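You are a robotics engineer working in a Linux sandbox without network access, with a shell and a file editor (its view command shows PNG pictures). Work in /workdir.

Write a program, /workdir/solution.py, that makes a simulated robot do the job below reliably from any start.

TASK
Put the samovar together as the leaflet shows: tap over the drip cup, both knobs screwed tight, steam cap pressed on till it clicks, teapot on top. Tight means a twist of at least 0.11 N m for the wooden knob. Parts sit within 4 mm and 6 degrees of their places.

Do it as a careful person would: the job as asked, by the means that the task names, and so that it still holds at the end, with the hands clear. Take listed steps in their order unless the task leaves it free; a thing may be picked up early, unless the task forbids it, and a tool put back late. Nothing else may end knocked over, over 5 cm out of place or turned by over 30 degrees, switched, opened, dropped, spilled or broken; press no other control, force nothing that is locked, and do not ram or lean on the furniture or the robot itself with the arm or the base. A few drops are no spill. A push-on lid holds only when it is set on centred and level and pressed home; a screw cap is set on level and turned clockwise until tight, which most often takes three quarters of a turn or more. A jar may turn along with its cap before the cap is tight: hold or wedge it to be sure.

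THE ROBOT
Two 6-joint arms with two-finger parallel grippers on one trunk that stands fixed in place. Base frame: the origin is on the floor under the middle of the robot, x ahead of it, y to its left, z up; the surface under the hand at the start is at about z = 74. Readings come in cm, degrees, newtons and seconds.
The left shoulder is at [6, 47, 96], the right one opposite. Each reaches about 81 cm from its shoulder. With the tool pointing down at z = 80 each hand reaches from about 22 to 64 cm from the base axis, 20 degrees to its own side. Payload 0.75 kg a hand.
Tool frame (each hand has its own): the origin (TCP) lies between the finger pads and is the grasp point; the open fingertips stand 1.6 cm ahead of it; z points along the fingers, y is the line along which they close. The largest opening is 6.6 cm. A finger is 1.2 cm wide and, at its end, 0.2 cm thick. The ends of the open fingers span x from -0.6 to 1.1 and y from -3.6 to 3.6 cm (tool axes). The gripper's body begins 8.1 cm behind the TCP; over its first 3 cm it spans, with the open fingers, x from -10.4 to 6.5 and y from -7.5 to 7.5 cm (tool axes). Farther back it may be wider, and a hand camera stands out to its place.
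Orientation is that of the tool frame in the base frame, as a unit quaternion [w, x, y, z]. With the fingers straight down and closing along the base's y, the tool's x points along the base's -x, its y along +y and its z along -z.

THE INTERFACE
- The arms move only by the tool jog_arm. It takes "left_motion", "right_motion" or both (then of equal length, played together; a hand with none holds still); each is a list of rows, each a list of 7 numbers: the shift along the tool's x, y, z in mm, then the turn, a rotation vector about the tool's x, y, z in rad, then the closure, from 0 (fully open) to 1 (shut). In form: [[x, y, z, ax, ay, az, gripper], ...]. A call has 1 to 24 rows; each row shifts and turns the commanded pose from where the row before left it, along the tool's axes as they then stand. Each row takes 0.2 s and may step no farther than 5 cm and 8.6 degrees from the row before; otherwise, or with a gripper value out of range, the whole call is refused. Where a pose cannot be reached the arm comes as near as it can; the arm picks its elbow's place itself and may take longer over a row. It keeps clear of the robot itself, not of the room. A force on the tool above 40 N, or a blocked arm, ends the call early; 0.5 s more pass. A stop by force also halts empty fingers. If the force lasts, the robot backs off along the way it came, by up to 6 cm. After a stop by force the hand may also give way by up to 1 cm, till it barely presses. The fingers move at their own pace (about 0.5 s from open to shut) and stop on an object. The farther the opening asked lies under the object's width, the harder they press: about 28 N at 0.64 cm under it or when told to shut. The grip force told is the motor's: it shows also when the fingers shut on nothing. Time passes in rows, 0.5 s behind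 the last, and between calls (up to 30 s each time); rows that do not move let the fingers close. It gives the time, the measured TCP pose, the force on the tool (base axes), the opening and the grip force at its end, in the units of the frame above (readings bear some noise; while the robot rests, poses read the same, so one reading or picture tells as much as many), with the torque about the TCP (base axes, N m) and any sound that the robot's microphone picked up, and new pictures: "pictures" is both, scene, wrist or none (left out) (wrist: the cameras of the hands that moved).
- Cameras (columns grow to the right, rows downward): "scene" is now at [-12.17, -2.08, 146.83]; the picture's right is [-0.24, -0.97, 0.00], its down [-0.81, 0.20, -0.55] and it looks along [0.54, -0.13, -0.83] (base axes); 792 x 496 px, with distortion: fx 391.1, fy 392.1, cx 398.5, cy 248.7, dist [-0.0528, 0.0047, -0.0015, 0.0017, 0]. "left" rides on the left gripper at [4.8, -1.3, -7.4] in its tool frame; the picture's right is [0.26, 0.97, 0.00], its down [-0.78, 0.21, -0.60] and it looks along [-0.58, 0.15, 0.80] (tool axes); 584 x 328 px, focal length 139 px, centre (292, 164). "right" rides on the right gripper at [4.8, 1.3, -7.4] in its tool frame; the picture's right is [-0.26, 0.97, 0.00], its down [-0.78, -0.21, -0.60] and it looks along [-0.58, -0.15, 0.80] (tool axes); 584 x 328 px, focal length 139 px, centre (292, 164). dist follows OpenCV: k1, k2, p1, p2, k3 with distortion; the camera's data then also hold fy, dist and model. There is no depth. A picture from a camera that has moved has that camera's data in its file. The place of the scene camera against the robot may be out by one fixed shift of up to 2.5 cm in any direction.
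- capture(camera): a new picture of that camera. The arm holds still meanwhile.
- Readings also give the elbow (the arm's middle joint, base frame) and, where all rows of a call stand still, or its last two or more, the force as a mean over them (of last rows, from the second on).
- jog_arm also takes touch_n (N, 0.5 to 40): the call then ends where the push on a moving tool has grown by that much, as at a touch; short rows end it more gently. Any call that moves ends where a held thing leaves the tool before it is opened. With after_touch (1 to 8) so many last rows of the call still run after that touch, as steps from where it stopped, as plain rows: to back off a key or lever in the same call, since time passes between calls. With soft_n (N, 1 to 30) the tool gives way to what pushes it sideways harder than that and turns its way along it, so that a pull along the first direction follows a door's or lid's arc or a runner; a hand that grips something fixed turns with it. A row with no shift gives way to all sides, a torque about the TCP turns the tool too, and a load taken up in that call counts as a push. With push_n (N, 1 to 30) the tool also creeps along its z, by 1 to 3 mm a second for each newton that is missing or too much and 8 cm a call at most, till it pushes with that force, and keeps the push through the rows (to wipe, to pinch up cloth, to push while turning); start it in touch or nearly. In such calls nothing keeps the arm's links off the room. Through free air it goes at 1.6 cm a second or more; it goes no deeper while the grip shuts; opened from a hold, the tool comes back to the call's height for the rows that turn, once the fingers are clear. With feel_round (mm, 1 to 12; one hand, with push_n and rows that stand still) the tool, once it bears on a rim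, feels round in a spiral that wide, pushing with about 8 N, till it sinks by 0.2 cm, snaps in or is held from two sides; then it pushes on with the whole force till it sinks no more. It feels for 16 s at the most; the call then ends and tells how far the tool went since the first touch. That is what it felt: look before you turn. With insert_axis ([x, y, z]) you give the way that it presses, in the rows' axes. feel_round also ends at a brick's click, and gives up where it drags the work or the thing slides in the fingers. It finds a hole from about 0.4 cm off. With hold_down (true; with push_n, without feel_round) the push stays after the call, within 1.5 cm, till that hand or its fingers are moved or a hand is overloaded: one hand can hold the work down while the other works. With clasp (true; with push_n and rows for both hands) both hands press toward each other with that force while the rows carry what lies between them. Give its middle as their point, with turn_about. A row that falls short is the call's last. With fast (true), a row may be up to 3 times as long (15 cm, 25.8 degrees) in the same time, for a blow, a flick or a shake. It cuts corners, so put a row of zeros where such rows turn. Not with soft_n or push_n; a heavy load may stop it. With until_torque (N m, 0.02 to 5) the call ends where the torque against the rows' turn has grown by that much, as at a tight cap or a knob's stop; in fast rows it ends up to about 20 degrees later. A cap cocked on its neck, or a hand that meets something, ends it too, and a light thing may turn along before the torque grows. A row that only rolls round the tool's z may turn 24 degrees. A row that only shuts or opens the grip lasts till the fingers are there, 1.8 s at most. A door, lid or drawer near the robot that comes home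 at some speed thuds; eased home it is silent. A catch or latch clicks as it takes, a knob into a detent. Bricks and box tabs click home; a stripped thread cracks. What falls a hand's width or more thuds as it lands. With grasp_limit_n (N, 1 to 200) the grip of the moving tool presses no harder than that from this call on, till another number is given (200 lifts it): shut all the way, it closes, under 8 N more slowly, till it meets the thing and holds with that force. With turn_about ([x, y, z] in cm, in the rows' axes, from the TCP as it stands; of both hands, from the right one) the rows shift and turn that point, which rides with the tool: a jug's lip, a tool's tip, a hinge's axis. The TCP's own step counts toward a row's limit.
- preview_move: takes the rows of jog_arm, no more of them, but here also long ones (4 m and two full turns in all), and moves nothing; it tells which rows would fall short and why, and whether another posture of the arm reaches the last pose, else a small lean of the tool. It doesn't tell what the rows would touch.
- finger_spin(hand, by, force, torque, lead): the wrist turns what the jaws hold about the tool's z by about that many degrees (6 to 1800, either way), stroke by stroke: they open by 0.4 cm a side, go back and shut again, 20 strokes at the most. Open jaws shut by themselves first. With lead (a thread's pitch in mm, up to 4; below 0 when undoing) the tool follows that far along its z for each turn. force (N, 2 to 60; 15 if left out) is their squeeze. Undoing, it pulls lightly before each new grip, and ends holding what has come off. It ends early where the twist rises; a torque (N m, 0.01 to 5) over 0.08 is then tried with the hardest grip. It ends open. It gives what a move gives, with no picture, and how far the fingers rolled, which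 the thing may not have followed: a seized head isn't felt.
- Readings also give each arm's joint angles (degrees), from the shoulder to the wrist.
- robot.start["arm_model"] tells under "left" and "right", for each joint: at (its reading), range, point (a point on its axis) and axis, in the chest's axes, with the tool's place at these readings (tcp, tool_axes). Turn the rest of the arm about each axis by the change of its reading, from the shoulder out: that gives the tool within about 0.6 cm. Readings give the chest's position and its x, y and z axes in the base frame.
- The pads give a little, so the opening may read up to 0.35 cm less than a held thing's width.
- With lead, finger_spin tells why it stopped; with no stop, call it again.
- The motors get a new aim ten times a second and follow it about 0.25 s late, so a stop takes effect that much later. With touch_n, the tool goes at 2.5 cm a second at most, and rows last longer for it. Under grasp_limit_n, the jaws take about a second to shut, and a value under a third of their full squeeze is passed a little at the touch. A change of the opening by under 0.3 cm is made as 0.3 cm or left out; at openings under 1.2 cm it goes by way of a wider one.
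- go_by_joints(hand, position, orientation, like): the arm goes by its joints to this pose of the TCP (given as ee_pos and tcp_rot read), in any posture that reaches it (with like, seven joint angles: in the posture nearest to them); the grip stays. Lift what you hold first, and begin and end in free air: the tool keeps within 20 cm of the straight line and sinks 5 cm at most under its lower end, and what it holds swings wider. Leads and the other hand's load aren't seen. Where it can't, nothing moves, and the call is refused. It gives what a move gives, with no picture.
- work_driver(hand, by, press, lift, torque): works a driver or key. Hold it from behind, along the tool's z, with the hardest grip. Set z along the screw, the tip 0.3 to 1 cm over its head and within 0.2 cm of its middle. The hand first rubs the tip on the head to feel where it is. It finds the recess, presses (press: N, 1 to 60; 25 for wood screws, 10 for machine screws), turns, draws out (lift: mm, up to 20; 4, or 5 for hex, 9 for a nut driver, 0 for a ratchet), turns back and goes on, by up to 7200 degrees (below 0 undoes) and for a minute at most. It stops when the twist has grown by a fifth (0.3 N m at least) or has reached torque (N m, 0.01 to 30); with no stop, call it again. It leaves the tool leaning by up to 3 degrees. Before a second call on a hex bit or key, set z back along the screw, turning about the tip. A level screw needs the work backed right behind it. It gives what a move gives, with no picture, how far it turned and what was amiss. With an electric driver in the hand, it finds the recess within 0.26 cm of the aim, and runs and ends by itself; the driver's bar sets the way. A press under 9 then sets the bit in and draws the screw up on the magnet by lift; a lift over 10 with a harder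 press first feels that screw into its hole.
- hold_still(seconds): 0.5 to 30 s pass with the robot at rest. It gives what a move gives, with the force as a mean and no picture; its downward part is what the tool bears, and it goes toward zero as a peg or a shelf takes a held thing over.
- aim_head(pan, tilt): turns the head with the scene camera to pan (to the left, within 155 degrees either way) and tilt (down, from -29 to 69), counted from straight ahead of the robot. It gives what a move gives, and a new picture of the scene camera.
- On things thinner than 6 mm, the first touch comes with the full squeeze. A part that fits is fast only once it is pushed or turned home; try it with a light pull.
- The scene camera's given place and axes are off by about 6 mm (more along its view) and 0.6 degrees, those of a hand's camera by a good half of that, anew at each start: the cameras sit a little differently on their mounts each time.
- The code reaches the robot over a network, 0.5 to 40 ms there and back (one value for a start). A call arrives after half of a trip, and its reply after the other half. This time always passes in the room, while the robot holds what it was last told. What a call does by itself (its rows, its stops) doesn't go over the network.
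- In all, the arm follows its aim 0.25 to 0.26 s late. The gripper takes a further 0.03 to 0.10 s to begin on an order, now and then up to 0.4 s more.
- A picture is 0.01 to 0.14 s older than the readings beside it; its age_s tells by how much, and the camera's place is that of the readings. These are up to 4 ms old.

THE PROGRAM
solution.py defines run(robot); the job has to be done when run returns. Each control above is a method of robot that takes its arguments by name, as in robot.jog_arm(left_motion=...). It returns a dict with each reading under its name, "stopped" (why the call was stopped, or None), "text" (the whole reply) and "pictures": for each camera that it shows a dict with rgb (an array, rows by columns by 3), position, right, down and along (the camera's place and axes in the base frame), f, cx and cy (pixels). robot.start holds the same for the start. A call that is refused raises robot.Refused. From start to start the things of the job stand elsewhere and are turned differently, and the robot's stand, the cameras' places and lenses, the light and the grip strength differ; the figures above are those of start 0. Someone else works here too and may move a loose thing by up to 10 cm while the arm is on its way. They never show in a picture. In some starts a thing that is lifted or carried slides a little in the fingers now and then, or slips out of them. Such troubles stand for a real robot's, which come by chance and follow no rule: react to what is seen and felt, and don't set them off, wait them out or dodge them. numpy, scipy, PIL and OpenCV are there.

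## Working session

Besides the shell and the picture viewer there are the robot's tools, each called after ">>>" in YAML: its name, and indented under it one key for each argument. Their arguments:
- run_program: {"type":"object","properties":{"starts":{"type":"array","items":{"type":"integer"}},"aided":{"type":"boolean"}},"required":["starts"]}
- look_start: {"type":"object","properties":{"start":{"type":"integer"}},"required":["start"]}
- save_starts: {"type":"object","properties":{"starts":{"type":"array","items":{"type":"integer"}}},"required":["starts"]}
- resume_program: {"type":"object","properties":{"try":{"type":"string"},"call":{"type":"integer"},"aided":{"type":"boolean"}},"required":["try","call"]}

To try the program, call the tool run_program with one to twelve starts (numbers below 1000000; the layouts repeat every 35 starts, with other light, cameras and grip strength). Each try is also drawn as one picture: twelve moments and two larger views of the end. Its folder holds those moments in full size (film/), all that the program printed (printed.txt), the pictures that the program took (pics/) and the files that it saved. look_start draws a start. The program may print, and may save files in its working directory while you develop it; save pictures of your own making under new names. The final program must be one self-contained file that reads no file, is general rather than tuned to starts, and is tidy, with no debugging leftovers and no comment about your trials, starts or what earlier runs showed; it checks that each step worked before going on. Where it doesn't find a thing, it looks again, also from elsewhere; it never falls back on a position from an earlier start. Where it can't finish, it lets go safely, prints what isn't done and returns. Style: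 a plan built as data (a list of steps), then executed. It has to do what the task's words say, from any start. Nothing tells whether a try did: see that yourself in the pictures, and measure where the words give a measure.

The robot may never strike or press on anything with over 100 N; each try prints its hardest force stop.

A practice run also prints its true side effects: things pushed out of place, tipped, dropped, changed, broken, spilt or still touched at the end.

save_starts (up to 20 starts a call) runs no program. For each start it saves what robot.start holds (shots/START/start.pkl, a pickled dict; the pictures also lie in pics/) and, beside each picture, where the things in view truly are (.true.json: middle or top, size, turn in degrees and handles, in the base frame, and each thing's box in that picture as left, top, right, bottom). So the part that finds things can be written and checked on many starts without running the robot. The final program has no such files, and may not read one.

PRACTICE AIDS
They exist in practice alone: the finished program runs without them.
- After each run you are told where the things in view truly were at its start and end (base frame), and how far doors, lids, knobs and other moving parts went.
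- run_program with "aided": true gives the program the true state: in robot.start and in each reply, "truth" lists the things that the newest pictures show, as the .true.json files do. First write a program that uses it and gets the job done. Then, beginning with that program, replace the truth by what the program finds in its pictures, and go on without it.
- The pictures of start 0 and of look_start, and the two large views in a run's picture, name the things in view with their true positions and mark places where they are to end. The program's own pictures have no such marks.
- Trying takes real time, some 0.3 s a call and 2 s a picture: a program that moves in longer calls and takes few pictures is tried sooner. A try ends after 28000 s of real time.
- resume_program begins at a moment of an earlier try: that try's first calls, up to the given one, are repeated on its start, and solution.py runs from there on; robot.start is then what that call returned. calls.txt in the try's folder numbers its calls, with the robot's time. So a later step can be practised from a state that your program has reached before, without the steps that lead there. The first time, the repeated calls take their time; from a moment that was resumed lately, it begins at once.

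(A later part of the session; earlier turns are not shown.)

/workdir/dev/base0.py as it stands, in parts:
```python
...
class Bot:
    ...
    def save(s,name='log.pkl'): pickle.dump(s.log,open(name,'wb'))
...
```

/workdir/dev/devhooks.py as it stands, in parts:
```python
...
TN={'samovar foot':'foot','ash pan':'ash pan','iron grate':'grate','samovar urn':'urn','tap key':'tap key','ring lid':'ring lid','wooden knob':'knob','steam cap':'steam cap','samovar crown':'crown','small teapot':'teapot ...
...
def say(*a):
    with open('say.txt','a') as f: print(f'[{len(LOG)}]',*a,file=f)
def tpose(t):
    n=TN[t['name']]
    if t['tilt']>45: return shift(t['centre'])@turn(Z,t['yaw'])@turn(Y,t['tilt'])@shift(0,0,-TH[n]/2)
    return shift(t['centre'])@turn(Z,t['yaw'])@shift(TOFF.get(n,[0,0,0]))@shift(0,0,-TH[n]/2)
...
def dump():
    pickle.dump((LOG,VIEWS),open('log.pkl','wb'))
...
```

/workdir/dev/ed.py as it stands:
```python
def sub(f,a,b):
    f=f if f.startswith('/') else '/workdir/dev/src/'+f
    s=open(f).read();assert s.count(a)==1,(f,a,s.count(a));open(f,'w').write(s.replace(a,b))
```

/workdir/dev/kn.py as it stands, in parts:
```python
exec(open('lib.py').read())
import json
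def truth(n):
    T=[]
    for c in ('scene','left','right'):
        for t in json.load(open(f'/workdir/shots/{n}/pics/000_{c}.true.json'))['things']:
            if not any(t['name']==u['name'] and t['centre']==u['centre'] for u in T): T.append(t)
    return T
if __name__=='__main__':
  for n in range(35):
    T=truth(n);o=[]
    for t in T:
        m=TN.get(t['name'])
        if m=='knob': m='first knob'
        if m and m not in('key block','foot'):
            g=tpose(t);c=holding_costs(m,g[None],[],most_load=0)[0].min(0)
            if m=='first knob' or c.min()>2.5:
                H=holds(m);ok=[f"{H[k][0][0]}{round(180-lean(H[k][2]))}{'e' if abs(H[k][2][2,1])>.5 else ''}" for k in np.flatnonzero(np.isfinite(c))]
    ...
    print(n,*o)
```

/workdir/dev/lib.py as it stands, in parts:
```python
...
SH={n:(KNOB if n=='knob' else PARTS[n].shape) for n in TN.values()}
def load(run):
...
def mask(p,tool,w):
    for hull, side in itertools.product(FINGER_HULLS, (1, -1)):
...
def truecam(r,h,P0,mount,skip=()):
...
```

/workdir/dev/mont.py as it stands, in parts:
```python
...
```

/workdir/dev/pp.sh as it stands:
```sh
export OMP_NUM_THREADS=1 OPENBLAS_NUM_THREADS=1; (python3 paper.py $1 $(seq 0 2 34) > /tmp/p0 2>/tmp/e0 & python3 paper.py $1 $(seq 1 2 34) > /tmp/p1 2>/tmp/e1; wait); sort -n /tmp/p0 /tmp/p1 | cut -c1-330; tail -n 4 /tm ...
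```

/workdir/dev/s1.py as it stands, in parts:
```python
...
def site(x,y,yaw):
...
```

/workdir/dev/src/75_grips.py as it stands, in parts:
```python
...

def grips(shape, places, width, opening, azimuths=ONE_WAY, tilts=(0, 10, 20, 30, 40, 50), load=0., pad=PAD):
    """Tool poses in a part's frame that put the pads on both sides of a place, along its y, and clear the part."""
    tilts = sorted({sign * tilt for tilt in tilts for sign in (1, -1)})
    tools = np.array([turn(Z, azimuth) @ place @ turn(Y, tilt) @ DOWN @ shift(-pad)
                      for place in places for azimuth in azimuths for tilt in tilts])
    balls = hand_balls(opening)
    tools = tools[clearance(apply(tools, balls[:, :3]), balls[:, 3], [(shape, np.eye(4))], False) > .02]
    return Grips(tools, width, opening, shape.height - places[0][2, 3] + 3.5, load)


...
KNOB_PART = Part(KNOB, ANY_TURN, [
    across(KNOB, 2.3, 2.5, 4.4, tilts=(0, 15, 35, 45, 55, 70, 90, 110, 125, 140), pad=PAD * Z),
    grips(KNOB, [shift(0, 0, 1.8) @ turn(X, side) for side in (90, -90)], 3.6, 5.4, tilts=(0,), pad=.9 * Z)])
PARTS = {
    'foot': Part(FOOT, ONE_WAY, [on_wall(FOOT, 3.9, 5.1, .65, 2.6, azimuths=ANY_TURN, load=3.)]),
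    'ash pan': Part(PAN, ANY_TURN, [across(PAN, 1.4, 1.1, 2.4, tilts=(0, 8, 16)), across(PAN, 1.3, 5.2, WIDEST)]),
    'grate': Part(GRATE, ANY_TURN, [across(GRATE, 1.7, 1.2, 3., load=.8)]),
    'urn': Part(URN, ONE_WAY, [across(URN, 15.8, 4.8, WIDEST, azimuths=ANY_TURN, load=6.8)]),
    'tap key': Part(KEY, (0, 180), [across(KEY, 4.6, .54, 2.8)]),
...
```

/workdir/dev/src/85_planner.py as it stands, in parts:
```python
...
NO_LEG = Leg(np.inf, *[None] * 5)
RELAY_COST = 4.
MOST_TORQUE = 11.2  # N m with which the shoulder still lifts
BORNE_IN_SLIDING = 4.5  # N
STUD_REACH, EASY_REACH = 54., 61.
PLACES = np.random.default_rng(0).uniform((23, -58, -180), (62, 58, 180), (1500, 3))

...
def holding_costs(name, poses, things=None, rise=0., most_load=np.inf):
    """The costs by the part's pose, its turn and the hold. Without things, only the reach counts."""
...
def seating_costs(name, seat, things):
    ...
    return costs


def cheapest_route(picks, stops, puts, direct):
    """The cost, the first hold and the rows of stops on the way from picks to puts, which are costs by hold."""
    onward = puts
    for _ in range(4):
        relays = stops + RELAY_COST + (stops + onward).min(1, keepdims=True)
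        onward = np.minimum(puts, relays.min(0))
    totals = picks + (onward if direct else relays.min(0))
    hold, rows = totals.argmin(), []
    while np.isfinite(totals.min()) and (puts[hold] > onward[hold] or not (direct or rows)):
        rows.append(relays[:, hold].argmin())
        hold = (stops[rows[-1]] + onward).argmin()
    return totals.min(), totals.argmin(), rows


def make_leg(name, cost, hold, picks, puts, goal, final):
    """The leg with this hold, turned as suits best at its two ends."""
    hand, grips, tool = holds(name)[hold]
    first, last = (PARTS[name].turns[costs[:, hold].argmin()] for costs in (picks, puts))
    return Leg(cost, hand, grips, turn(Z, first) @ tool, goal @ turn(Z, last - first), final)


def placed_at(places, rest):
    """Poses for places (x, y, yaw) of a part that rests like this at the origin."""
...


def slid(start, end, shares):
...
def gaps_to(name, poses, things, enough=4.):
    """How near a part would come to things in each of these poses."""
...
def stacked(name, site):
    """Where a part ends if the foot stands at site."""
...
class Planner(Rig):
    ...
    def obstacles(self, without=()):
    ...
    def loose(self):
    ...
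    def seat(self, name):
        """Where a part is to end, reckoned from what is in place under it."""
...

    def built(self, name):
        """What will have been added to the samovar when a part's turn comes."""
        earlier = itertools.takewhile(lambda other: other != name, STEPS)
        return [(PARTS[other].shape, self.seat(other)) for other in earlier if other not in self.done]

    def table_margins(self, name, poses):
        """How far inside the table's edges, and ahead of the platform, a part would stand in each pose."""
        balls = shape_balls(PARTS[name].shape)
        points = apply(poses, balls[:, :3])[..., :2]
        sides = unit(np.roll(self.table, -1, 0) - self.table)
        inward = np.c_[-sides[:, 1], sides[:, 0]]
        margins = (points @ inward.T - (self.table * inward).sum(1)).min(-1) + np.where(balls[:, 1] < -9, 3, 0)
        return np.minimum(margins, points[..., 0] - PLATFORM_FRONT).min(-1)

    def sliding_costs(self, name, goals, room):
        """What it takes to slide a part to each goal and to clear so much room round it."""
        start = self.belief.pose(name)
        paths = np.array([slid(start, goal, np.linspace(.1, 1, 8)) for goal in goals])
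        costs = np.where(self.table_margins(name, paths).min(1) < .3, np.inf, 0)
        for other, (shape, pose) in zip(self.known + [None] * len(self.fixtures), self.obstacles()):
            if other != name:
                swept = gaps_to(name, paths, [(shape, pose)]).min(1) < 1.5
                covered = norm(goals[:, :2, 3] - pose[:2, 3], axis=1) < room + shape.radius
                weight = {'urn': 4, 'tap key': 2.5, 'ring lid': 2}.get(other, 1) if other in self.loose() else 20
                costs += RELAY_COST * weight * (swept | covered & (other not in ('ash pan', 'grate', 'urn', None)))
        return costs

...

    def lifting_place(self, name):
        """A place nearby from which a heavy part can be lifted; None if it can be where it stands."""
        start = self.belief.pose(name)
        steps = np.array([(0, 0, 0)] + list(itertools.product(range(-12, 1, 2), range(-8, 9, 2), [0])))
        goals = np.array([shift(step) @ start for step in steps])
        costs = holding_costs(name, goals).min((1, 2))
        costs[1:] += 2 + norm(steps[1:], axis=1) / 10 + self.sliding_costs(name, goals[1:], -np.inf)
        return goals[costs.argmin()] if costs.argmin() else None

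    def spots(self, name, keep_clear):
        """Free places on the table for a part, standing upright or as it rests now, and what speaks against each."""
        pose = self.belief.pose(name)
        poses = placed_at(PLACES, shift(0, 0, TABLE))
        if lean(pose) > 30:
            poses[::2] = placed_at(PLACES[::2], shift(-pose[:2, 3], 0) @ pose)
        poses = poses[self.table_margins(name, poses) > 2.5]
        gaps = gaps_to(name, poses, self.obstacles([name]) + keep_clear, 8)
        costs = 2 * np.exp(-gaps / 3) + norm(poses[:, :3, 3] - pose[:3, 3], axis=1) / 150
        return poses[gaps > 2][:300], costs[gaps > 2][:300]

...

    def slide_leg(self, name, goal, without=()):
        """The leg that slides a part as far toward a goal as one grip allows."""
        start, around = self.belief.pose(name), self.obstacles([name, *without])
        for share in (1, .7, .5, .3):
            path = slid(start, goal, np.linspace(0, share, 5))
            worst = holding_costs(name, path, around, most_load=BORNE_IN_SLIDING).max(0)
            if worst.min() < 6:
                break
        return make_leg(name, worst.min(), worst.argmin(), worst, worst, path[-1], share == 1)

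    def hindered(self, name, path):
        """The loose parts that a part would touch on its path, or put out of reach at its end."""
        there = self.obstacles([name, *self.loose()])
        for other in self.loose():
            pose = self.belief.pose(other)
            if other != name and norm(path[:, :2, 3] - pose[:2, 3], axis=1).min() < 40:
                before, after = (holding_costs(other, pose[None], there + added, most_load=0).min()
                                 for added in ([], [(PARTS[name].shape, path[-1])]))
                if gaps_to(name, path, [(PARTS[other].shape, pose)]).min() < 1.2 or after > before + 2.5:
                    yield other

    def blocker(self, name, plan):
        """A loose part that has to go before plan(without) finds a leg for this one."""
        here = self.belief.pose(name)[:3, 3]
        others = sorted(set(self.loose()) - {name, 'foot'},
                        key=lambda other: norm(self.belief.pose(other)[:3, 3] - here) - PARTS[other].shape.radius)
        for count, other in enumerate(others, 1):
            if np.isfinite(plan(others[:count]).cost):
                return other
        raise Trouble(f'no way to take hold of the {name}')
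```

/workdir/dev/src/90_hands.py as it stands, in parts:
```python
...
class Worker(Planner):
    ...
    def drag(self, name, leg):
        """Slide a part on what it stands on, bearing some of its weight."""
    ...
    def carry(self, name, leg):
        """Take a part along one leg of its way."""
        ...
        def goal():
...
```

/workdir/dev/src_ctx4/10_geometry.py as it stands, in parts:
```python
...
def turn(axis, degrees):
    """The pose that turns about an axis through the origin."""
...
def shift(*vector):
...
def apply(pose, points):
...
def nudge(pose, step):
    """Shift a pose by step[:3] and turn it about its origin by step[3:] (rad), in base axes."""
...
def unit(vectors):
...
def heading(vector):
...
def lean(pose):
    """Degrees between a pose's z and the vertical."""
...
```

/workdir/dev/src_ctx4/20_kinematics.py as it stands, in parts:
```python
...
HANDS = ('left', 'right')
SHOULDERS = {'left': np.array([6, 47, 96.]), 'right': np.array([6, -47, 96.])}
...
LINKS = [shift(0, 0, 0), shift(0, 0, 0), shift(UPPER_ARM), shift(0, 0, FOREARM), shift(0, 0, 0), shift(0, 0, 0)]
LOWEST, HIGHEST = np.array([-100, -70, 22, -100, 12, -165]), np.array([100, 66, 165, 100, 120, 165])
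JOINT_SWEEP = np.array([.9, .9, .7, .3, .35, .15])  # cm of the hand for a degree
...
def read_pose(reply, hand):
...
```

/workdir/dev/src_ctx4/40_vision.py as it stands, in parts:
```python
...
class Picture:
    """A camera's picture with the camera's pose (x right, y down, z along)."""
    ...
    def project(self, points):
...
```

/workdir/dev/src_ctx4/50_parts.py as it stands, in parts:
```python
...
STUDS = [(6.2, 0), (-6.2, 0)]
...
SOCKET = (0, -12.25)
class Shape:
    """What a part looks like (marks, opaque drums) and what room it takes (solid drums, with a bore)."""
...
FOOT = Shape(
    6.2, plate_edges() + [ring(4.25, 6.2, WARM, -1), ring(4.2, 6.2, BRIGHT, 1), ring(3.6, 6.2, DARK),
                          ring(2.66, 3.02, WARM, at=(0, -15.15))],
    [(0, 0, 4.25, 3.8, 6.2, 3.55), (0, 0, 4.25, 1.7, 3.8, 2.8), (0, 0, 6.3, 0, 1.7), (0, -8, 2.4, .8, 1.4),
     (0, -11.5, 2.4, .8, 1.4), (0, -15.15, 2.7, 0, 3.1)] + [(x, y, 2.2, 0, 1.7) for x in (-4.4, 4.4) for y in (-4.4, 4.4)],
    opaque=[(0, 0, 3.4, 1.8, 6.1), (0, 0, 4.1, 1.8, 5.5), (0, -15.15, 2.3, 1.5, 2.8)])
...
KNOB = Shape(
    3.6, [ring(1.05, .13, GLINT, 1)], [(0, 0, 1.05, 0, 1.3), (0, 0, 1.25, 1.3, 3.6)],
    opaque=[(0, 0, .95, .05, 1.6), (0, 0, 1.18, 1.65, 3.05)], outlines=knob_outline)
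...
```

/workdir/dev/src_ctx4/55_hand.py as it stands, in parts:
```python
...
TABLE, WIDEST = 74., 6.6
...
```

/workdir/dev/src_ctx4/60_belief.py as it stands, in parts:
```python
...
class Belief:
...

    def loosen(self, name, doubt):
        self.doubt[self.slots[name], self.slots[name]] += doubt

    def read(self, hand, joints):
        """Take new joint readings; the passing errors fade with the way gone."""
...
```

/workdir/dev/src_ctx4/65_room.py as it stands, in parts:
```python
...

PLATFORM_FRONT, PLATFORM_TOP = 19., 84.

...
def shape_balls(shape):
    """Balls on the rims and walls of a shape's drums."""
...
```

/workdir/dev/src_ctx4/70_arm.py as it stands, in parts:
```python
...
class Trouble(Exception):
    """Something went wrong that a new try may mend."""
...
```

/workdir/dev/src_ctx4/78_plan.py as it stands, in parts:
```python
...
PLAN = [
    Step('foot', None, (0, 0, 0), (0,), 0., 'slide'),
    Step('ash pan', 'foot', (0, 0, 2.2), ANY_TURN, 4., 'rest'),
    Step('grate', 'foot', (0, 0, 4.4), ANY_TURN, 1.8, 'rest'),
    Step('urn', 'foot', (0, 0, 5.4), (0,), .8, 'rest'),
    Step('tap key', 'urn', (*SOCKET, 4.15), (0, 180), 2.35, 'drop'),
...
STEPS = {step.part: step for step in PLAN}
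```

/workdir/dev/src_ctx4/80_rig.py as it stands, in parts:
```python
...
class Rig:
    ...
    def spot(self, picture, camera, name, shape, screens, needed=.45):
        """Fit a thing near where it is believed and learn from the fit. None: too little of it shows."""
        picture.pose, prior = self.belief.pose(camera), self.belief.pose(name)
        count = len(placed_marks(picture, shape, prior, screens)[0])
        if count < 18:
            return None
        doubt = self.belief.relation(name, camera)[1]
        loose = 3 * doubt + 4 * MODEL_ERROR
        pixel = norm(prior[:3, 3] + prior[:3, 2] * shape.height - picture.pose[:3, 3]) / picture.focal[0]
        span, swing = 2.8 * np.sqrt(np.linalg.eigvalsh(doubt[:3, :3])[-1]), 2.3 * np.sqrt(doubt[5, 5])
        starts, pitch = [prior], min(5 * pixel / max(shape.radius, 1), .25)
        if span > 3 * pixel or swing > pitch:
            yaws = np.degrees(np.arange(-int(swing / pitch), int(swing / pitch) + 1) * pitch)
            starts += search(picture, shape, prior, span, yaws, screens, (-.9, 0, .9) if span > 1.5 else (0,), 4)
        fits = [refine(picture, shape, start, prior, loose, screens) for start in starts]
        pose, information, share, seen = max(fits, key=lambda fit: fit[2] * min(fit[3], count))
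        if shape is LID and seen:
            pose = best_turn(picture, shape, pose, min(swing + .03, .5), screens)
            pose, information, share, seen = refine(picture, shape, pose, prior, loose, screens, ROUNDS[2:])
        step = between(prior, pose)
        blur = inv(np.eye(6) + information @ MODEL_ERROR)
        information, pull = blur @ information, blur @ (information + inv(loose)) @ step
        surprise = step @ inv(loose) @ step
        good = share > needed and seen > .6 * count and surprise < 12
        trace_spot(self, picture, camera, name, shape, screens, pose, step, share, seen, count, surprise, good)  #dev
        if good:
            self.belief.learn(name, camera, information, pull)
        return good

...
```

View /workdir/v.png

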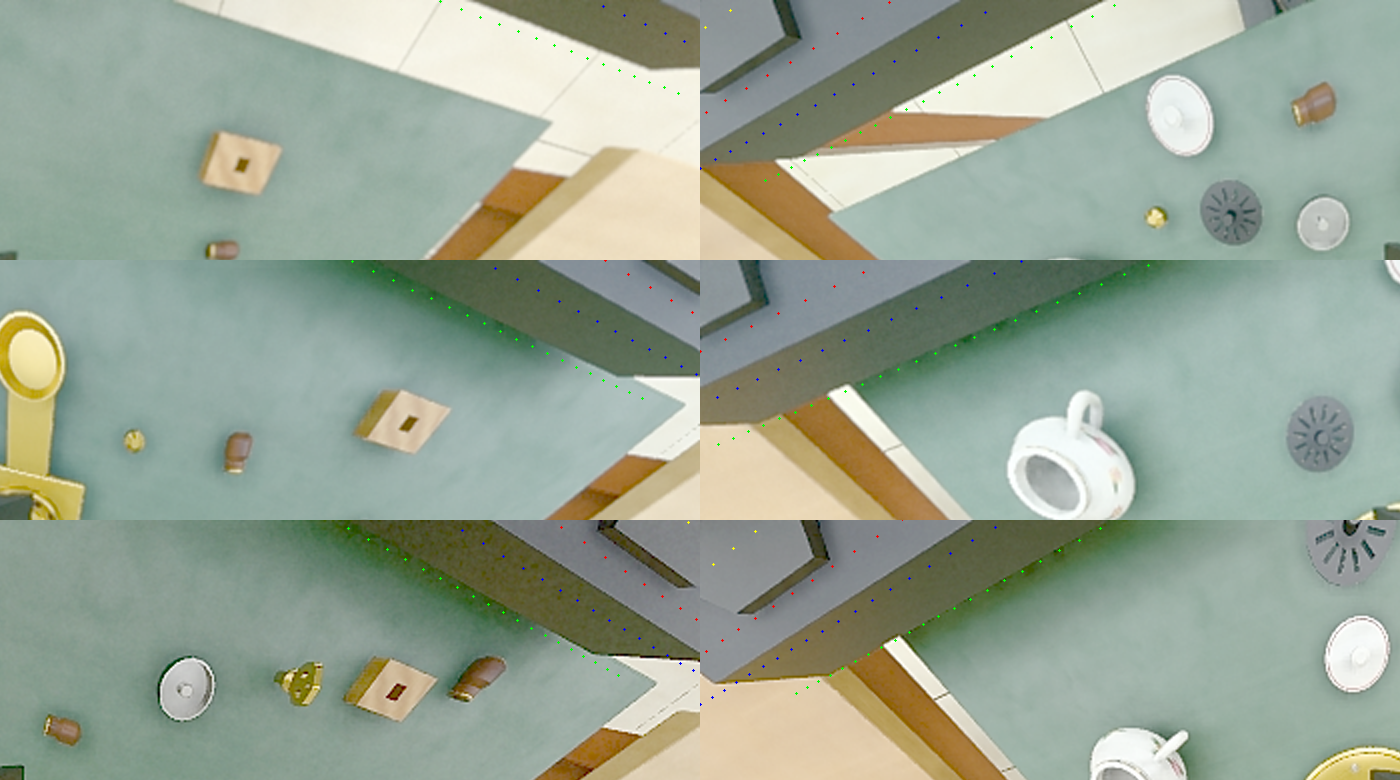

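```bash
cd /workdir/dev; python3 - <<'EOF'
from ed import sub
s=open('src/85_planner.py').read()
a=s.index('def cheapest_route');b=s.index('def make_leg')
s=s[:a]+'''def cheapest_route(stops, ends):
    """The cost, the first hold and the rows of the cheapest way on from row 0.

    For each place, stops holds the costs by hold, and ends the cost of going from there straight to the seat.
    """
    worth = ends
    for _ in range(3):
        arrivals = stops + RELAY_COST + worth[:, None]
        departures = stops + arrivals[1:].min(0)
        worth = np.minimum(ends, departures.min(1))
    rows = [0]
    while worth[rows[-1]] < ends[rows[-1]]:
        rows.append(1 + arrivals[1:, departures[rows[-1]].argmin()].argmin())
    return worth[0], departures[0].argmin(), rows


'''+s[b:]
a=s.index('    def table_margins');b=s.index('    def lifting_place')
s=s[:a]+'''    def table_margins(self, points):
        """How far inside the table's edges, and ahead of the platform, each set of points lies."""
        sides = unit(np.roll(self.table, -1, 0) - self.table)
        inward = np.c_[-sides[:, 1], sides[:, 0]]
        margins = (points[..., :2] @ inward.T - (self.table * inward).sum(1)).min(-1)
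        return np.minimum(margins, points[..., 0] - PLATFORM_FRONT).min(-1)

    def standing_costs(self, name, poses):
        """A part's base has to be on the table, and the rest of it had better be over it."""
        points = shape_balls(PARTS[name].shape)[:, :3]
        whole = apply(poses, points)
        firm = (self.table_margins(whole[..., points[:, 1] > -6.5, :]) > 1) & (whole[..., 0].min(-1) > PLATFORM_FRONT + 1)
        return np.where(firm, .4 * np.maximum(-self.table_margins(whole), 0), np.inf)

    def sliding_costs(self, name, goals, room):
        """What it takes to slide a part to each goal and to clear so much room round it."""
        paths = np.array([slid(self.belief.pose(name), goal, np.linspace(.1, 1, 8)) for goal in goals])
        costs = self.standing_costs(name, paths[:, 2:]).max(1)
        for other, (shape, pose) in zip(self.known + [None] * len(self.fixtures), self.obstacles()):
            if other != name:
                swept = gaps_to(name, paths, [(shape, pose)]).min(1) < 1.5
                covered = norm(goals[:, :2, 3] - pose[:2, 3], axis=1) < room + shape.radius
                weight = RELAY_WEIGHTS.get(other, 1) if other in self.loose() else 20
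                costs += RELAY_COST * weight * (swept | covered & (other not in ('ash pan', 'grate', 'urn', None))) * (shape is not KNOB)
        return costs

    def building_cost(self, site, picks):
        """What it takes to bring all parts onto a foot at this site."""
        cost, things = 0, self.fixtures + [(FOOT, site)]
        for name in list(STEPS)[1:]:
            puts = seating_costs(name, stacked(name, site), things).min(0)
            own_side = np.repeat(np.isfinite(picks[name]).reshape(2, -1).any(1), len(puts) // 2)
            relay = RELAY_COST * (RELAY_WEIGHTS.get(name, 1) + ~own_side * (.8 if 'knob' in name else .2)) + min(picks[name].min(), 5)
            cost += (np.minimum(picks[name], relay) + puts).min()
            things = things + [(PARTS[name].shape, stacked(name, site))]
            if np.isinf(cost):
                break
        return cost

    def pair_knobs(self, site):
        """Give each knob the stud on its side."""
        knobs = [step.part for step in PLAN if step.finish == 'screw' and step.part in self.loose()]
        sides = np.array([(self.belief.pose(name)[1, 3], stacked(name, site)[1, 3]) for name in knobs])
        if len(knobs) == 2 and np.diff(sides, axis=0).prod() < 0:
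            self.belief.swap(*knobs)

    def choose_site(self):
        """Choose the place for the foot at which all can be done with the least ado. False: it stands there."""
        start = self.belief.pose('foot')
        grid = np.array(list(itertools.product(np.arange(27, 52.), np.arange(-24, 25., 2), range(-165, 166, 15))))
        sites = np.vstack([start[None], placed_at(grid + [0, 0, heading(start[:3, 0])], shift(0, 0, TABLE))])
        shoulders = np.array([SHOULDERS[hand][:2] for hand in HANDS])
        reaches = norm(apply(sites, np.c_[STUDS + [SOCKET], [0] * 3])[..., None, :2] - shoulders, axis=-1).min(-1)
        effort = np.r_[0, 5 + norm(grid[:, :2] - start[:2, 3], axis=1) / 10 + abs(grid[:, 2]) / 9]
        effort += np.exp((reaches - STUD_REACH - [0, 0, 4]) / .7).sum(1)
        guess = self.standing_costs('foot', sites)
        for name in list(STEPS)[1:]:
            shoulder = shoulders[norm(shoulders - self.belief.pose(name)[:2, 3], axis=1).argmin()]
            excess = norm(sites[:, :2, 3] - shoulder, axis=1) - EASY_REACH + 4 * (name == 'urn')
            guess += np.clip(excess / 2, 0, RELAY_COST) * RELAY_WEIGHTS.get(name, 1)
        best = np.union1d(np.argsort(effort + guess)[:400], 0)
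        guess[best] -= self.standing_costs('foot', sites[best]).clip(0, 99)
        effort[best] += self.sliding_costs('foot', sites[best], 13)
        self.pair_knobs(start)
        picks = {name: holding_costs(name, self.belief.pose(name)[None], self.fixtures)[0].min(0) for name in STEPS}
        costs = {}
        for k in [0, *best[np.argsort((effort + guess)[best])][:60]]:
            if len(costs) < 14 or np.isinf(min(costs.values())):
                costs[k] = effort[k] + self.building_cost(sites[k], picks)
        if np.isinf(min(costs.values())):
            raise Trouble('no place on the table is fit to build on')
        self.site = sites[min(costs, key=costs.get)]
        self.pair_knobs(self.site)
        return min(costs, key=costs.get) > 0

'''+s[b:]
a=s.index('    def spots');b=s.index('    def slide_leg')
s=s[:a]+'''    def spots(self, name):
        """Free places on the table for a part, standing upright or as it rests now, and what speaks against each."""
        pose = self.belief.pose(name)
        poses = placed_at(PLACES, shift(0, 0, TABLE))
        if lean(pose) > 30:
            poses[::3] = placed_at(PLACES[::3], shift(-pose[:2, 3], 0) @ pose)
        margins = self.table_margins(apply(poses, shape_balls(PARTS[name].shape)[:, :3]))
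        gaps = np.minimum(gaps_to(name, poses, self.obstacles([name]), 8), margins)
        costs = 2 * np.exp(-gaps / 3) + norm(poses[:, :3, 3] - pose[:3, 3], axis=1) / 150
        return poses[gaps > 2][:400], costs[gaps > 2][:400]

    def next_leg(self, name, without=(), keep_clear=()):
        """The first leg of the cheapest way to a part's seat.

        The last leg is planned for the time when the part's turn comes, and starts outside keep_clear.
        """
        earlier = list(itertools.takewhile(lambda other: other != name, self.loose()))
        built = [(PARTS[other].shape, self.seat(other)) for other in earlier]
        now, then = self.obstacles([name, *without]), self.obstacles([name, *without, *earlier]) + built
        puts = seating_costs(name, self.seat(name), self.obstacles(self.loose()) + built if earlier else now)

        def last_legs(poses, costs):
            gaps = gaps_to(name, poses, built + list(keep_clear))
            return (costs.min(1) + puts.min(0)).min(1) + np.where(gaps > 1.2, 3 * np.exp((1.2 - gaps) / .7), np.inf)

        start = self.belief.pose(name)[None]
        picks = holding_costs(name, start, then)
        direct = last_legs(start, picks)[0]
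        last = make_leg(name, direct, (picks[0].min(0) + puts.min(0)).argmin(), picks[0], puts, self.seat(name), True)
        if direct < RELAY_COST + puts.min() + 2 or np.isinf(puts.min()):
            return last if np.isfinite(direct) else NO_LEG
        spots, drawbacks = self.spots(name)
        spots, drawbacks = np.vstack([start, spots]), np.r_[0, drawbacks]
        stops = holding_costs(name, spots) + drawbacks[:, None, None] / 2
        ends, unsure, rows = last_legs(spots, stops), set(range(len(spots))), [0]
        while unsure & set(rows):
            for row in unsure & set(rows):
                stops[row] = holding_costs(name, spots[row, None], now)[0] + drawbacks[row] / 2
                ends[row] = last_legs(spots[row, None], holding_costs(name, spots[row, None], then) + drawbacks[row] / 2)[0]
                unsure.remove(row)
            cost, hold, rows = cheapest_route(stops.min(1), ends)
        if len(rows) > 1:
            return make_leg(name, cost, hold, stops[0], stops[rows[1]], spots[rows[1]], False)
        return last if np.isfinite(direct) else NO_LEG

'''+s[b:]
a=s.index('    def hindered');b=s.index('    def blocker')
s=s[:a]+s[b:]
a=s.index('    def built');b=s.index('    def table_margins')
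s=s[:a]+s[b:]
s=s.replace("RELAY_COST = 4.\n","RELAY_COST = 4.\nRELAY_WEIGHTS = {'urn': 3, 'tap key': 2, 'ring lid': 1.5}\n")
s=s.replace("PLACES = np.random.default_rng(0).uniform((23, -58, -180), (62, 58, 180), (1500, 3))","PLACES = np.random.default_rng(0).uniform((22, -56, -180), (60, 56, 180), (1800, 3))")
s=s.replace("""        raise Trouble(f'no way to take hold of the {name}')
""","""        return None
""").replace('''has to go before plan(without) finds a leg for this one."""''','''has to go before plan(without) finds a leg for this one, if there is any."""''')
s=s.replace("for count, other in enumerate(others, 1):","for count, other in enumerate(others[:4], 1):")
open('src/85_planner.py','w').write(s)
sub('60_belief.py',"    def loosen(",'''    def swap(self, name, other):
        for table in (self.slots, self.parents, self.offsets):
            table[name], table[other] = table[other], table[name]

    def loosen(''')
sub('65_room.py',"19., 84.","18., 83.3")
sub('20_kinematics.py',"np.array([100, 66, 165, 100, 120, 165])","np.array([100, 71.5, 165, 100, 122, 165])")
sub('75_grips.py',"tilts=(0, 10, 20, 30, 40, 50), load=0.","tilts=(0, 10, 20, 30, 40, 48, 54), load=0.")
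sub('75_grips.py',"(0, 15, 35, 45, 55, 70, 90, 110, 125, 140)","(0, 15, 35, 45, 55, 70, 90, 110, 125, 135, 143)")
EOF
cat > src/95_job.py <<'EOF'
# ---------------------------------------------------------------- the job

ELBOW_ROOM = Shape(20, [], [(0, 0, 13, 0, 20)])


class Builder(Worker):
    """Carries out the steps of the plan."""

    def unblock(self, name, plan, keep_clear, depth):
        """Move aside a part that leaves plan no room for this one. False: there is none."""
        other = self.blocker(name, plan) if depth < 2 else None
        if other:
            self.stage(other, keep_clear + [(ELBOW_ROOM, shift(self.belief.pose(name)[:2, 3], TABLE))], depth + 1)
        return bool(other)

    def stage(self, name, keep_clear, depth=0, insist=True):
        """Move a part till it can be taken straight to its seat when its turn comes; returns that last leg."""
        def plan(without=()):
            return self.next_leg(name, without, keep_clear)

        for _ in range(6):
            leg = plan()
            if np.isfinite(leg.cost): say('LEG', name, leg.hand, f'cost {leg.cost:.1f}', leg.final, self.belief.pose(name)[:3, 3], '->', leg.goal[:3, 3], f'yaw {heading(leg.goal[:3, 0]):.0f} lean {lean(leg.goal):.0f} tilt {180 - lean(leg.goal @ leg.grip):.0f}')  #dev
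            if leg.final or np.isinf(leg.cost) and not insist:
                return leg
            if np.isfinite(leg.cost):
                self.carry(name, leg)
            elif self.lifting_place(name) is not None:
                self.slide(name, self.lifting_place(name), keep_clear, depth)
            elif not self.unblock(name, plan, keep_clear, depth):
                break
        raise Trouble(f'no way leads the {name} to its seat')

    def stage_all(self, name, path, keep_clear):
        """Clear a part's path, and make sure that it will put no other part out of reach."""
        for other in self.loose():
            pose = self.belief.pose(other)
            if other not in (name, 'foot'):
                in_the_way = gaps_to(name, path, [(PARTS[other].shape, pose)]).min() < 1.2
                self.stage(other, keep_clear, insist=in_the_way or name != 'foot')

    def slide(self, name, goal, keep_clear=(), depth=0):
        def plan(without=()):
            return self.slide_leg(name, goal, without)

        path = slid(self.belief.pose(name), goal, np.linspace(0, 1, 16))
        keep_clear = list(keep_clear) + [(PARTS[name].shape, pose) for pose in path]
        if depth == 0:
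            self.stage_all(name, path, keep_clear)
        for _ in range(4):
            leg = plan()
            if np.isfinite(leg.cost):
                say('SLIDE', name, leg.hand, f'cost {leg.cost:.1f}', leg.final, self.belief.pose(name)[:3, 3], f'yaw {heading(self.belief.pose(name)[:3, 0]):.0f} ->', leg.goal[:3, 3], f'yaw {heading(leg.goal[:3, 0]):.0f} tilt {180 - lean(leg.goal @ leg.grip):.0f}')  #dev
                return self.drag(name, leg)
            if not self.unblock(name, plan, keep_clear, depth):
                break
        raise Trouble(f'no room to take hold of the {name}')

    def set_up(self, name):
        """Slide the foot till it stands where both hands can build on it."""
        for _ in range(7):
            if not self.choose_site():
                return
            self.slide(name, self.site)
        raise Trouble(f'the {name} does not follow')

    def bring(self, name):
        if name == 'urn':
            self.stage_all(name, self.seat(name)[None], [])
        self.carry(name, self.stage(name, []))

    def do(self, step):
        if step.finish == 'slide':
            self.set_up(step.part)
        else:
            self.bring(step.part)
        self.done.append(step.part)
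EOF
python3 - <<'EOF'
from ed import sub
sub('85_planner.py','''        start = self.belief.pose(name)
        steps = np.array([(0, 0, 0)]''','''        if PARTS[name].grips[0].load <= BORNE_IN_SLIDING:
            return None
        start = self.belief.pose(name)
        steps = np.array([(0, 0, 0)]''')
EOF
time bash pp.sh
```

```text
0 OK front19 foot[49. -4.]-94 site[37. -2.]-94 29s 18 urn*:l9 knob*:r12 knob*:r7 knob*:l11 knob*:l7 foot~:r0 pan:r1 grate:r1 cap*:r10 urn:l2 key:l2 rlid:r1 knob:r1 knob:l0 cap:r2 crown:r0 teapot:r1 tlid:r1
1 OK front29 foot[62.  7.]-105 site[38.  2.]-105 20s 16 knob*:l12 knob*:r5 knob*:l11 knob*:l6 foot~:l1 pan:r2 grate:r1 urn:l1 key:l2 rlid:r2 knob:r0 knob:l0 cap:r2 crown:r1 teapot:r1 tlid:r2
2 OK front19 foot[55. -2.]-88 site[37.  0.]-88 25s 16 knob*:r12 knob*:r7 knob*:l11 knob*:l6 foot~:r1 pan:r2 grate:r1 urn:l1 key:l2 rlid:r1 knob:r0 knob:l0 cap:r2 crown:r1 teapot:r1 tlid:r2
3 OK front19 foot[52. -5.]-112 site[27.  0.]-172 29s 18 key*:l6 knob*:l11 knob*:l6 knob*:l11 knob*:l7 cap*:l7 foot~:r0 pan:r1 grate:r1 urn:l3 key:l2 rlid:r1 knob:l0 knob:l1 cap:l2 crown:r0 teapot:r0 tlid:r1
4 OK front19 foot[64. 14.]-77 site[30.  6.]-32 30s 19 pan*:l6 rlid*:r7 knob*:l12 knob*:l7 knob*:l11 knob*:l7 cap*:l7 foot~:l1 pan:l1 grate:r1 urn:l0 key:l2 rlid:r1 knob:l1 knob:l0 cap:l2 crown:r1 teapot:r1 tlid:r2
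5 OK front19 foot[52.  2.]-85 site[37. -2.]-85 30s 19 key*:l6 knob*:r12 knob*:r6 knob*:l7 tlid*:r6 foot~:l0 pan:r2 grate:r1 urn~:l0 urn*:l7 urn:l2 key:l2 rlid:r1 knob:r0 knob:l0 cap:l2 crown:r0 teapot:r1 tlid:r1
6 OK front24 foot[55.  3.]-103 site[35.  4.]-118 22s 15 key*:l6 knob*:l11 knob*:l9 foot~:l1 pan:r2 grate:r1 urn:l2 key:l2 rlid:r2 knob:r0 knob:l0 cap:r2 crown:r1 teapot:r1 tlid:r2
7 OK front19 foot[47.  3.]-82 site[37.  0.]-82 32s 16 knob*:r11 knob*:r7 knob*:l8 foot~:l0 pan*:l11 pan:l2 grate:r1 urn:l2 key:l2 rlid:r1 knob:r0 knob:l0 cap:l2 crown:r1 teapot:r1 tlid:r1
8 OK front29 foot[59. 11.]123 site[37. 10.]93 30s 19 grate*:l5 knob*:l11 knob*:l7 knob*:r12 knob*:l5 cap*:l7 foot~:l0 pan:r4 grate:l1 urn~:l0 urn:l1 key:l2 rlid:r3 knob:l0 knob:l1 cap:l2 crown:r2 teapot:r2 tlid:r3
9 OK front24 foot[63. 12.]-89 site[38.  2.]-89 25s 17 knob*:l12 knob*:r7 knob*:l6 cap*:r6 tlid*:l6 foot~:l1 pan:r2 grate:r1 urn:l3 key:l2 rlid:r2 knob:r1 knob:l0 cap:r2 crown:r1 teapot:r1 tlid:l1
10 OK front19 foot[53.  6.]-96 site[37.  2.]-96 24s 16 knob*:r12 knob*:r6 knob*:l11 knob*:l7 foot~:l0 pan:r2 grate:r1 urn:l1 key:l2 rlid:r1 knob:r0 knob:l0 cap:r4 crown:r1 teapot:r1 tlid:r2
11 OK front19 foot[49. -4.]-90 site[37.  2.]-90 25s 16 pan*:l10 knob*:r12 knob*:r7 knob*:l7 foot~:r0 pan:l1 grate:r1 urn:l2 key:l2 rlid:r1 knob:r0 knob:l0 cap:l4 crown:r1 teapot:r1 tlid:r2
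12 OK front19 foot[52.  2.]-92 site[37.  2.]-92 28s 18 urn*:l8 knob*:l12 knob*:l8 knob*:l13 knob*:l7 cap*:l6 foot~:l0 pan:r2 grate:r1 urn:l1 key:l2 rlid:r1 knob:r0 knob:l0 cap:l2 crown:r1 teapot:r1 tlid:r2
13 OK front29 foot[59.  1.]-90 site[40.  2.]-105 27s 17 knob*:r9 knob*:l11 knob*:l7 cap*:r7 foot~:l1 pan:r2 grate:r1 urn~:l0 urn:l3 key:l2 rlid:r2 knob:r1 knob:l0 cap:r2 crown:r1 teapot:r1 tlid:r2
14 OK front14 foot[44. 11.]-90 site[36.  6.]-120 27s 17 knob*:l13 knob*:l7 knob*:l12 knob*:l7 tlid*:l6 foot~:l0 pan:l2 grate:r1 urn:l2 key:l2 rlid:r2 knob:l1 knob:l0 cap:l3 crown:r1 teapot:r1 tlid:l1
15 OK front19 foot[52. -7.]96 site[27.  2.]96 28s 16 knob*:l11 knob*:l6 knob*:r7 cap*:r7 foot~:r0 pan:r2 grate:r1 urn:l1 key:l2 rlid:r1 knob:l0 knob:r0 cap:r2 crown:r0 teapot:r1 tlid:r1
16 OK front19 foot[51.  5.]-91 site[33.  2.]-46 24s 15 knob*:r10 knob*:l11 knob*:l6 foot~:l0 pan:r1 grate:r1 urn:l2 key:l3 rlid:r1 knob:r1 knob:l0 cap:r4 crown:r1 teapot:r1 tlid:r1
17 OK front24 foot[55.  5.]-82 site[37.  2.]-82 23s 16 knob*:r12 knob*:r7 knob*:l11 knob*:l7 foot~:l0 pan:r2 grate:r1 urn:l1 key:l2 rlid:r2 knob:r1 knob:l0 cap:r2 crown:r1 teapot:r1 tlid:r2
18 OK front19 foot[49. -3.]-86 site[37. -2.]-86 24s 16 key*:l6 knob*:r12 knob*:r7 knob*:l7 foot~:r0 pan:r1 grate:r1 urn:l4 key:l2 rlid:r1 knob:r0 knob:l0 cap:r2 crown:r0 teapot:r1 tlid:r1
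19 OK front25 foot[59. 13.]-85 site[35.  6.]-130 27s 17 pan*:l6 knob*:r12 knob*:r7 knob*:l14 knob*:l6 foot~:l0 pan:l1 grate:r1 urn:l1 key:l2 rlid:r2 knob:r1 knob:l0 cap:r3 crown:r1 teapot:r1 tlid:r2
20 OK front29 foot[60. -3.]-93 site[37. -2.]-93 22s 16 knob*:r8 knob*:l8 tlid*:r6 foot~:r1 pan:r1 grate:r1 urn~:l0 urn:l4 key:l2 rlid:r1 knob:r0 knob:l0 cap:l3 crown:r0 teapot:r1 tlid:r1
21 OK front19 foot[49. 12.]-98 site[31.  4.]-143 30s 16 pan*:l8 knob*:l8 knob*:l12 knob*:l7 foot~:l0 pan:l1 grate:r1 urn:l0 key:l2 rlid:r1 knob:l0 knob:l0 cap:r3 crown:r1 teapot:r1 tlid:r1
22 OK front19 foot[52.  1.]-76 site[37.  2.]-91 23s 15 knob*:r13 knob*:r7 knob*:l6 foot~:l0 pan:r2 grate:r1 urn:l2 key:l3 rlid:r1 knob:r0 knob:l0 cap:r3 crown:r1 teapot:r1 tlid:r2
23 OK front24 foot[ 55. -10.]-91 site[38.  0.]-91 28s 17 urn*:l7 knob*:l10 knob*:l11 knob*:l7 cap*:l6 foot~:r0 pan:r2 grate:r1 urn:l1 key:l2 rlid:r1 knob:r1 knob:l0 cap:l2 crown:r1 teapot:r1 tlid:r1
24 OK front14 foot[55. 22.]63 site[27.  4.]63 30s 16 knob*:l14 knob*:l7 knob*:l8 cap*:l7 foot~:l0 pan:l1 grate:r1 urn:l0 key:l2 rlid:r1 knob:l0 knob:l0 cap:l2 crown:r0 teapot:r1 tlid:r1
25 OK front19 foot[49.  6.]-90 site[37.  2.]-90 21s 15 knob*:r11 knob*:r7 knob*:l6 foot~:l0 pan:l1 grate:r1 urn:l4 key:l2 rlid:r1 knob:r0 knob:l0 cap:r3 crown:r1 teapot:r1 tlid:r2
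26 OK front19 foot[48.  8.]-95 site[37.  2.]-95 20s 15 knob*:l11 knob*:l11 knob*:l7 foot~:l0 pan:r2 grate:r1 urn:l1 key:l2 rlid:r1 knob:r0 knob:l0 cap:l4 crown:r1 teapot:r1 tlid:r2
27 OK front24 foot[55. 11.]-89 site[33.  8.]-29 25s 17 pan*:l6 knob*:l12 knob*:l7 knob*:l14 knob*:l7 foot~:l0 pan:l1 grate:r1 urn:l0 key:l2 rlid:r2 knob:l1 knob:l0 cap:r2 crown:r1 teapot:r2 tlid:r2
28 OK front19 foot[59.  3.]-121 site[35.  0.]-121 23s 16 knob*:r11 knob*:r7 knob*:l11 knob*:l7 foot~:l1 pan:r1 grate:r1 urn:l1 key:l2 rlid:r1 knob:r0 knob:l0 cap:r2 crown:r0 teapot:r1 tlid:r1
29 OK front14 foot[47.  2.]91 site[34.  0.]121 32s 17 grate*:r5 knob*:l11 knob*:l6 knob*:l12 knob*:r7 foot~:l0 pan:l1 grate:r1 urn:l2 key:l2 rlid:r1 knob:l0 knob:r1 cap:r2 crown:r0 teapot:r1 tlid:r1
30 OK front19 foot[55.  1.]-99 site[38.  4.]-114 20s 15 knob*:r13 knob*:r7 knob*:l7 foot~:l1 pan:r2 grate:r1 urn:l2 key:l3 rlid:r2 knob:r1 knob:l0 cap:r3 crown:r1 teapot:r1 tlid:r4
31 OK front19 foot[65. 17.]85 site[27.  8.]85 33s 19 pan*:l6 rlid*:r6 knob*:l12 knob*:l7 knob*:l12 knob*:l7 tlid*:l6 foot~:l1 pan:l1 grate:r1 urn:l0 key:l2 rlid:r1 knob:l0 knob:l0 cap:l2 crown:r1 teapot:r1 tlid:l1
32 OK front24 foot[44.  2.]12 site[33.  4.]12 27s 17 key*:r7 knob*:r16 knob*:l9 knob*:r15 knob*:l8 foot~:l0 pan:r2 grate:r1 urn:l2 key:r2 rlid:r1 knob:l0 knob:l0 cap:r2 crown:r1 teapot:r1 tlid:r2
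33 OK front29 foot[50.  4.]99 site[38. -6.]159 22s 17 knob*:l12 knob*:r7 knob*:l14 knob*:r8 foot~:l0 pan:l2 grate:r1 urn~:l0 urn:l5 key:l2 rlid:r3 knob:r0 knob:r1 cap:l2 crown:r0 teapot:r1 tlid:r1
34 OK front19 foot[47. 10.]-95 site[37.  2.]-95 20s 16 knob*:r12 knob*:r7 knob*:l15 knob*:l7 foot~:l0 pan:r2 grate:r1 urn:l3 key:l2 rlid:r1 knob:r0 knob:l0 cap:l3 crown:r1 teapot:r1 tlid:r2
==> /tmp/e0 <==

==> /tmp/e1 <==
real	7m37.824s
user	12m57.807s
sys	0m26.068s
```

```bash
cd /workdir/dev
cat > t4.py <<'EOF'
exec(open('lib.py').read())
def sil(p,shape,pose):
    m=np.zeros(p.free.shape,np.uint8);a=np.linspace(0,6.28,16)
    for x,y,r,lo,hi,_ in shape.solid:
        P=np.array([(x+r*np.cos(t),y+r*np.sin(t),z) for t in a for z in (lo,hi)])
        cv2.fillConvexPoly(m,cv2.convexHull(np.rint(p.project(apply(pose,P))*8).astype(np.int32)),1,8,3)
    return m
D=[]
for n in (35,40,43,49,53,54,59,64,66,67):
    L,V=load(f'022_start{n}')
    print(n,[(t['size'],t['yaw']) for t in L[2][2]['truth'] if t['name']=='leaflet'])
    for c,a,r in L:
        if c=='capture':
            h=list(r['pictures'])[0];p=Picture(r['pictures'][h]);mount=inv(read_pose(r,h))@p.pose;best=None
            for dr in itertools.product((-.04,0,.04),repeat=3):
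                o=truecam(r,h,nudge(p.pose,np.r_[0,0,0,dr]),mount)
                if o and (best is None or o[1]>best[1]): best=o
            p.pose=best[0];mask(p,p.pose@inv(mount),6.6);D.append((n,h,p,r['truth'],best[1]))
pickle.dump([(n,h,p.rgb.astype(np.uint8),p.pose,p.free,p.focal,p.centre,T,q) for n,h,p,T,q in D],open('wrist.pkl','wb'))
S={}
for n,h,p,T,q in D:
    rgb=cv2.GaussianBlur(p.rgb,(0,0),.6)
    g=(rgb[...,1]>1.25*rgb[...,0]+2)&(rgb[...,1]>rgb[...,2])&(p.free>0);tab=np.median(rgb[g],0)
    f=np.log((rgb+4)/(tab+4));F=np.stack([f[...,0]-f[...,1],f[...,2]-f[...,1],f[...,1]],-1)
    print(n,h,tab,round(q,2),round(g.mean(),2),end=' | ')
    for t in T:
        if t['name'] not in TN or q<.5: continue
        m=(cv2.erode(sil(p,SH[TN[t['name']]],tpose(t)),np.ones((3,3)))>0)&(p.free>0);S.setdefault(TN[t['name']],[]).append(F[m])
    S.setdefault('table',[]).append(F[g][::50])
print()
for k,v in S.items(): print(k.ljust(11),*np.percentile(np.vstack(v),[10,50,90],0).T)
EOF
python3 t4.py
```

```text
35 []
40 []
43 []
49 []
53 []
54 []
59 []
64 []
66 []
67 []
35 left [57.12 86.02 70.26] 0.6 0.28 | 35 left [ 68.58 100.04  83.14] 0.69 0.29 | 35 right [53.76 86.11 73.86] 0.61 0.31 | 35 right [48.37 77.38 66.15] 0.67 0.26 | 40 left [55.2  82.6  69.34] 0.63 0.32 | 40 left [60.94 88.69 75.29] 0.68 0.29 | 40 right [67.44 91.59 75.46] 0.67 0.27 | 40 right [68.93 92.88 76.39] 0.76 0.21 | 43 left [61.25 89.3  72.97] 0.63 0.22 | 43 left [70.07 98.86 82.33] 0.71 0.28 | 43 right [68.88 94.77 76.61] 0.55 0.19 | 43 right [ 75.77 101.82  83.81] 0.53 0.22 | 49 left [60.75 92.2  79.86] 0.65 0.37 | 49 left [ 71.07 104.63  93.23] 0.63 0.28 | 49 right [ 78.41 113.65  98.83] 0.63 0.3 | 49 right [ 77.81 110.97  96.54] 0.75 0.22 | 53 left [64.49 91.64 75.63] 0.56 0.31 | 53 left [70.38 99.89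 82.86] 0.69 0.27 | 53 right [ 78.76 110.76  95.45] 0.59 0.29 | 53 right [ 77.65 109.28  93.56] 0.69 0.25 | 54 left [55.4  84.9  67.39] 0.64 0.26 | 54 left [56.36 82.49 68.2 ] 0.76 0.3 | 54 right [58.26 88.33 74.08] 0.57 0.23 | 54 right [66.36 97.53 82.76] 0.65 0.24 | 59 left [50.24 74.36 57.82] 0.74 0.34 | 59 left [59.14 84.39 67.73] 0.79 0.32 | 59 right [ 74.92 102.89  84.97] 0.64 0.29 | 59 right [ 77.14 105.07  86.9 ] 0.73 0.2 | 64 left [62.14 84.07 64.59] 0.56 0.2 | 64 left [67.53 90.86 70.44] 0.64 0.19 | 64 right [ 73.9  100.28  80.24] 0.61 0.27 | 64 right [ 77.23 105.05  83.29] 0.69 0.17 | 66 left [48.53 74.36 55.04] 0.64 0.31 | 66 left [57.67 81.24 64.43] 0.75 0.33 | 66 right [62.48 93.12 79.11] 0.56 0.27 | 66 right [66.67 98.94 83.24] 0.76 0.21 | 67 left [36.04 58.71 46.52] 0.44 0.24 | 67 left [36.55 59.11 47.58] 0.58 0.25 | 67 right [44.35 69.82 56.27] 0.47 0.25 | 67 right [50.65 76.44 63.19] 0.53 0.26 | 
foot        [0.23 0.59 0.79] [-2.52 -1.47 -0.47] [-0.65 -0.01  0.34]
ash pan     [-0.36  0.3   0.36] [-0.25  0.11  0.18] [-0.7   0.17  0.7 ]
grate       [-0.01  0.18  0.26] [0.02 0.17 0.24] [-1.6  -0.93 -0.42]
urn         [0.03 0.48 0.68] [-2.22 -0.9  -0.15] [-1.57 -0.47  0.12]
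ring lid    [0.36 0.54 0.63] [-1.9  -1.19 -0.36] [-0.66  0.2   0.66]
crown       [-0.07  0.47  0.65] [-2.2  -1.4  -0.14] [-1.1  -0.43  0.13]
teapot      [0.2  0.3  0.38] [0.03 0.11 0.16] [-0.17  0.6   0.86]
teapot lid  [0.28 0.33 0.39] [0.12 0.15 0.18] [0.56 0.78 0.89]
tap key     [0.2  0.48 0.58] [-2.12 -1.11 -0.4 ] [-0.61 -0.18  0.68]
knob        [0.33 0.72 0.91] [-1.06 -0.4  -0.02] [-1.34 -0.8  -0.29]
steam cap   [0.16 0.45 0.56] [-1.74 -0.82 -0.34] [-0.68  0.09  0.61]
key block   [0.31 0.61 0.71] [-1.01 -0.28 -0.13] [-0.56  0.27  0.45]
table       [-0.09  0.    0.06] [-0.1   0.    0.05] [-0.23 -0.    0.1 ]
```

```bash
cd /workdir/dev; cat > t5.py <<'EOF'
exec(open('kn.py').read().split("if __name__")[0])
for n in range(35):
    print([(n,t['centre'],t['size'],t['yaw']) for t in truth(n) if t['name']=='leaflet'] if n%3==0 else '',end='')
ims=[]
for n in (35,49,59,67):
    L,V=load(f'022_start{n}');p=Picture(L[2][2]['pictures']['scene']);t=[t for t in truth(n%35) if t['name']=='leaflet']
    if not t: continue
    t=t[0];G=shift(t['centre'][:2],74)@turn(Z,t['yaw']);im=cv2.resize(p.rgb.astype(np.uint8),None,fx=2,fy=2)
    for a,b in (((-21,-9.65,0),(21,-9.65,0)),((-21,-9.65,0),(-21,0,26.5)),((21,-9.65,0),(21,0,26.5)),((-21,0,26.5),(21,0,26.5)),((-21,-9.65,0),(-21,9.65,0))):
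        for q in p.project(apply(G,np.linspace(a,b,20))): cv2.circle(im,tuple(np.rint(q*2+.5).astype(int)),2,(255,0,0),-1)
    ims.append(im[:480,700:1400])
from PIL import Image
Image.fromarray(np.vstack([np.hstack(ims[:2]),np.hstack(ims[-2:])])).save('/workdir/v.png')
EOF
python3 t5.py
```

```text
[][][][][(12, [78.0, -18.5, 87.3], [42.0, 19.3, 26.5], -97.0)][(15, [75.8, -43.5, 87.3], [42.0, 19.3, 26.5], -74.0)][][][(24, [73.1, -17.6, 87.3], [42.0, 19.3, 26.5], -96.0)][][][]
```

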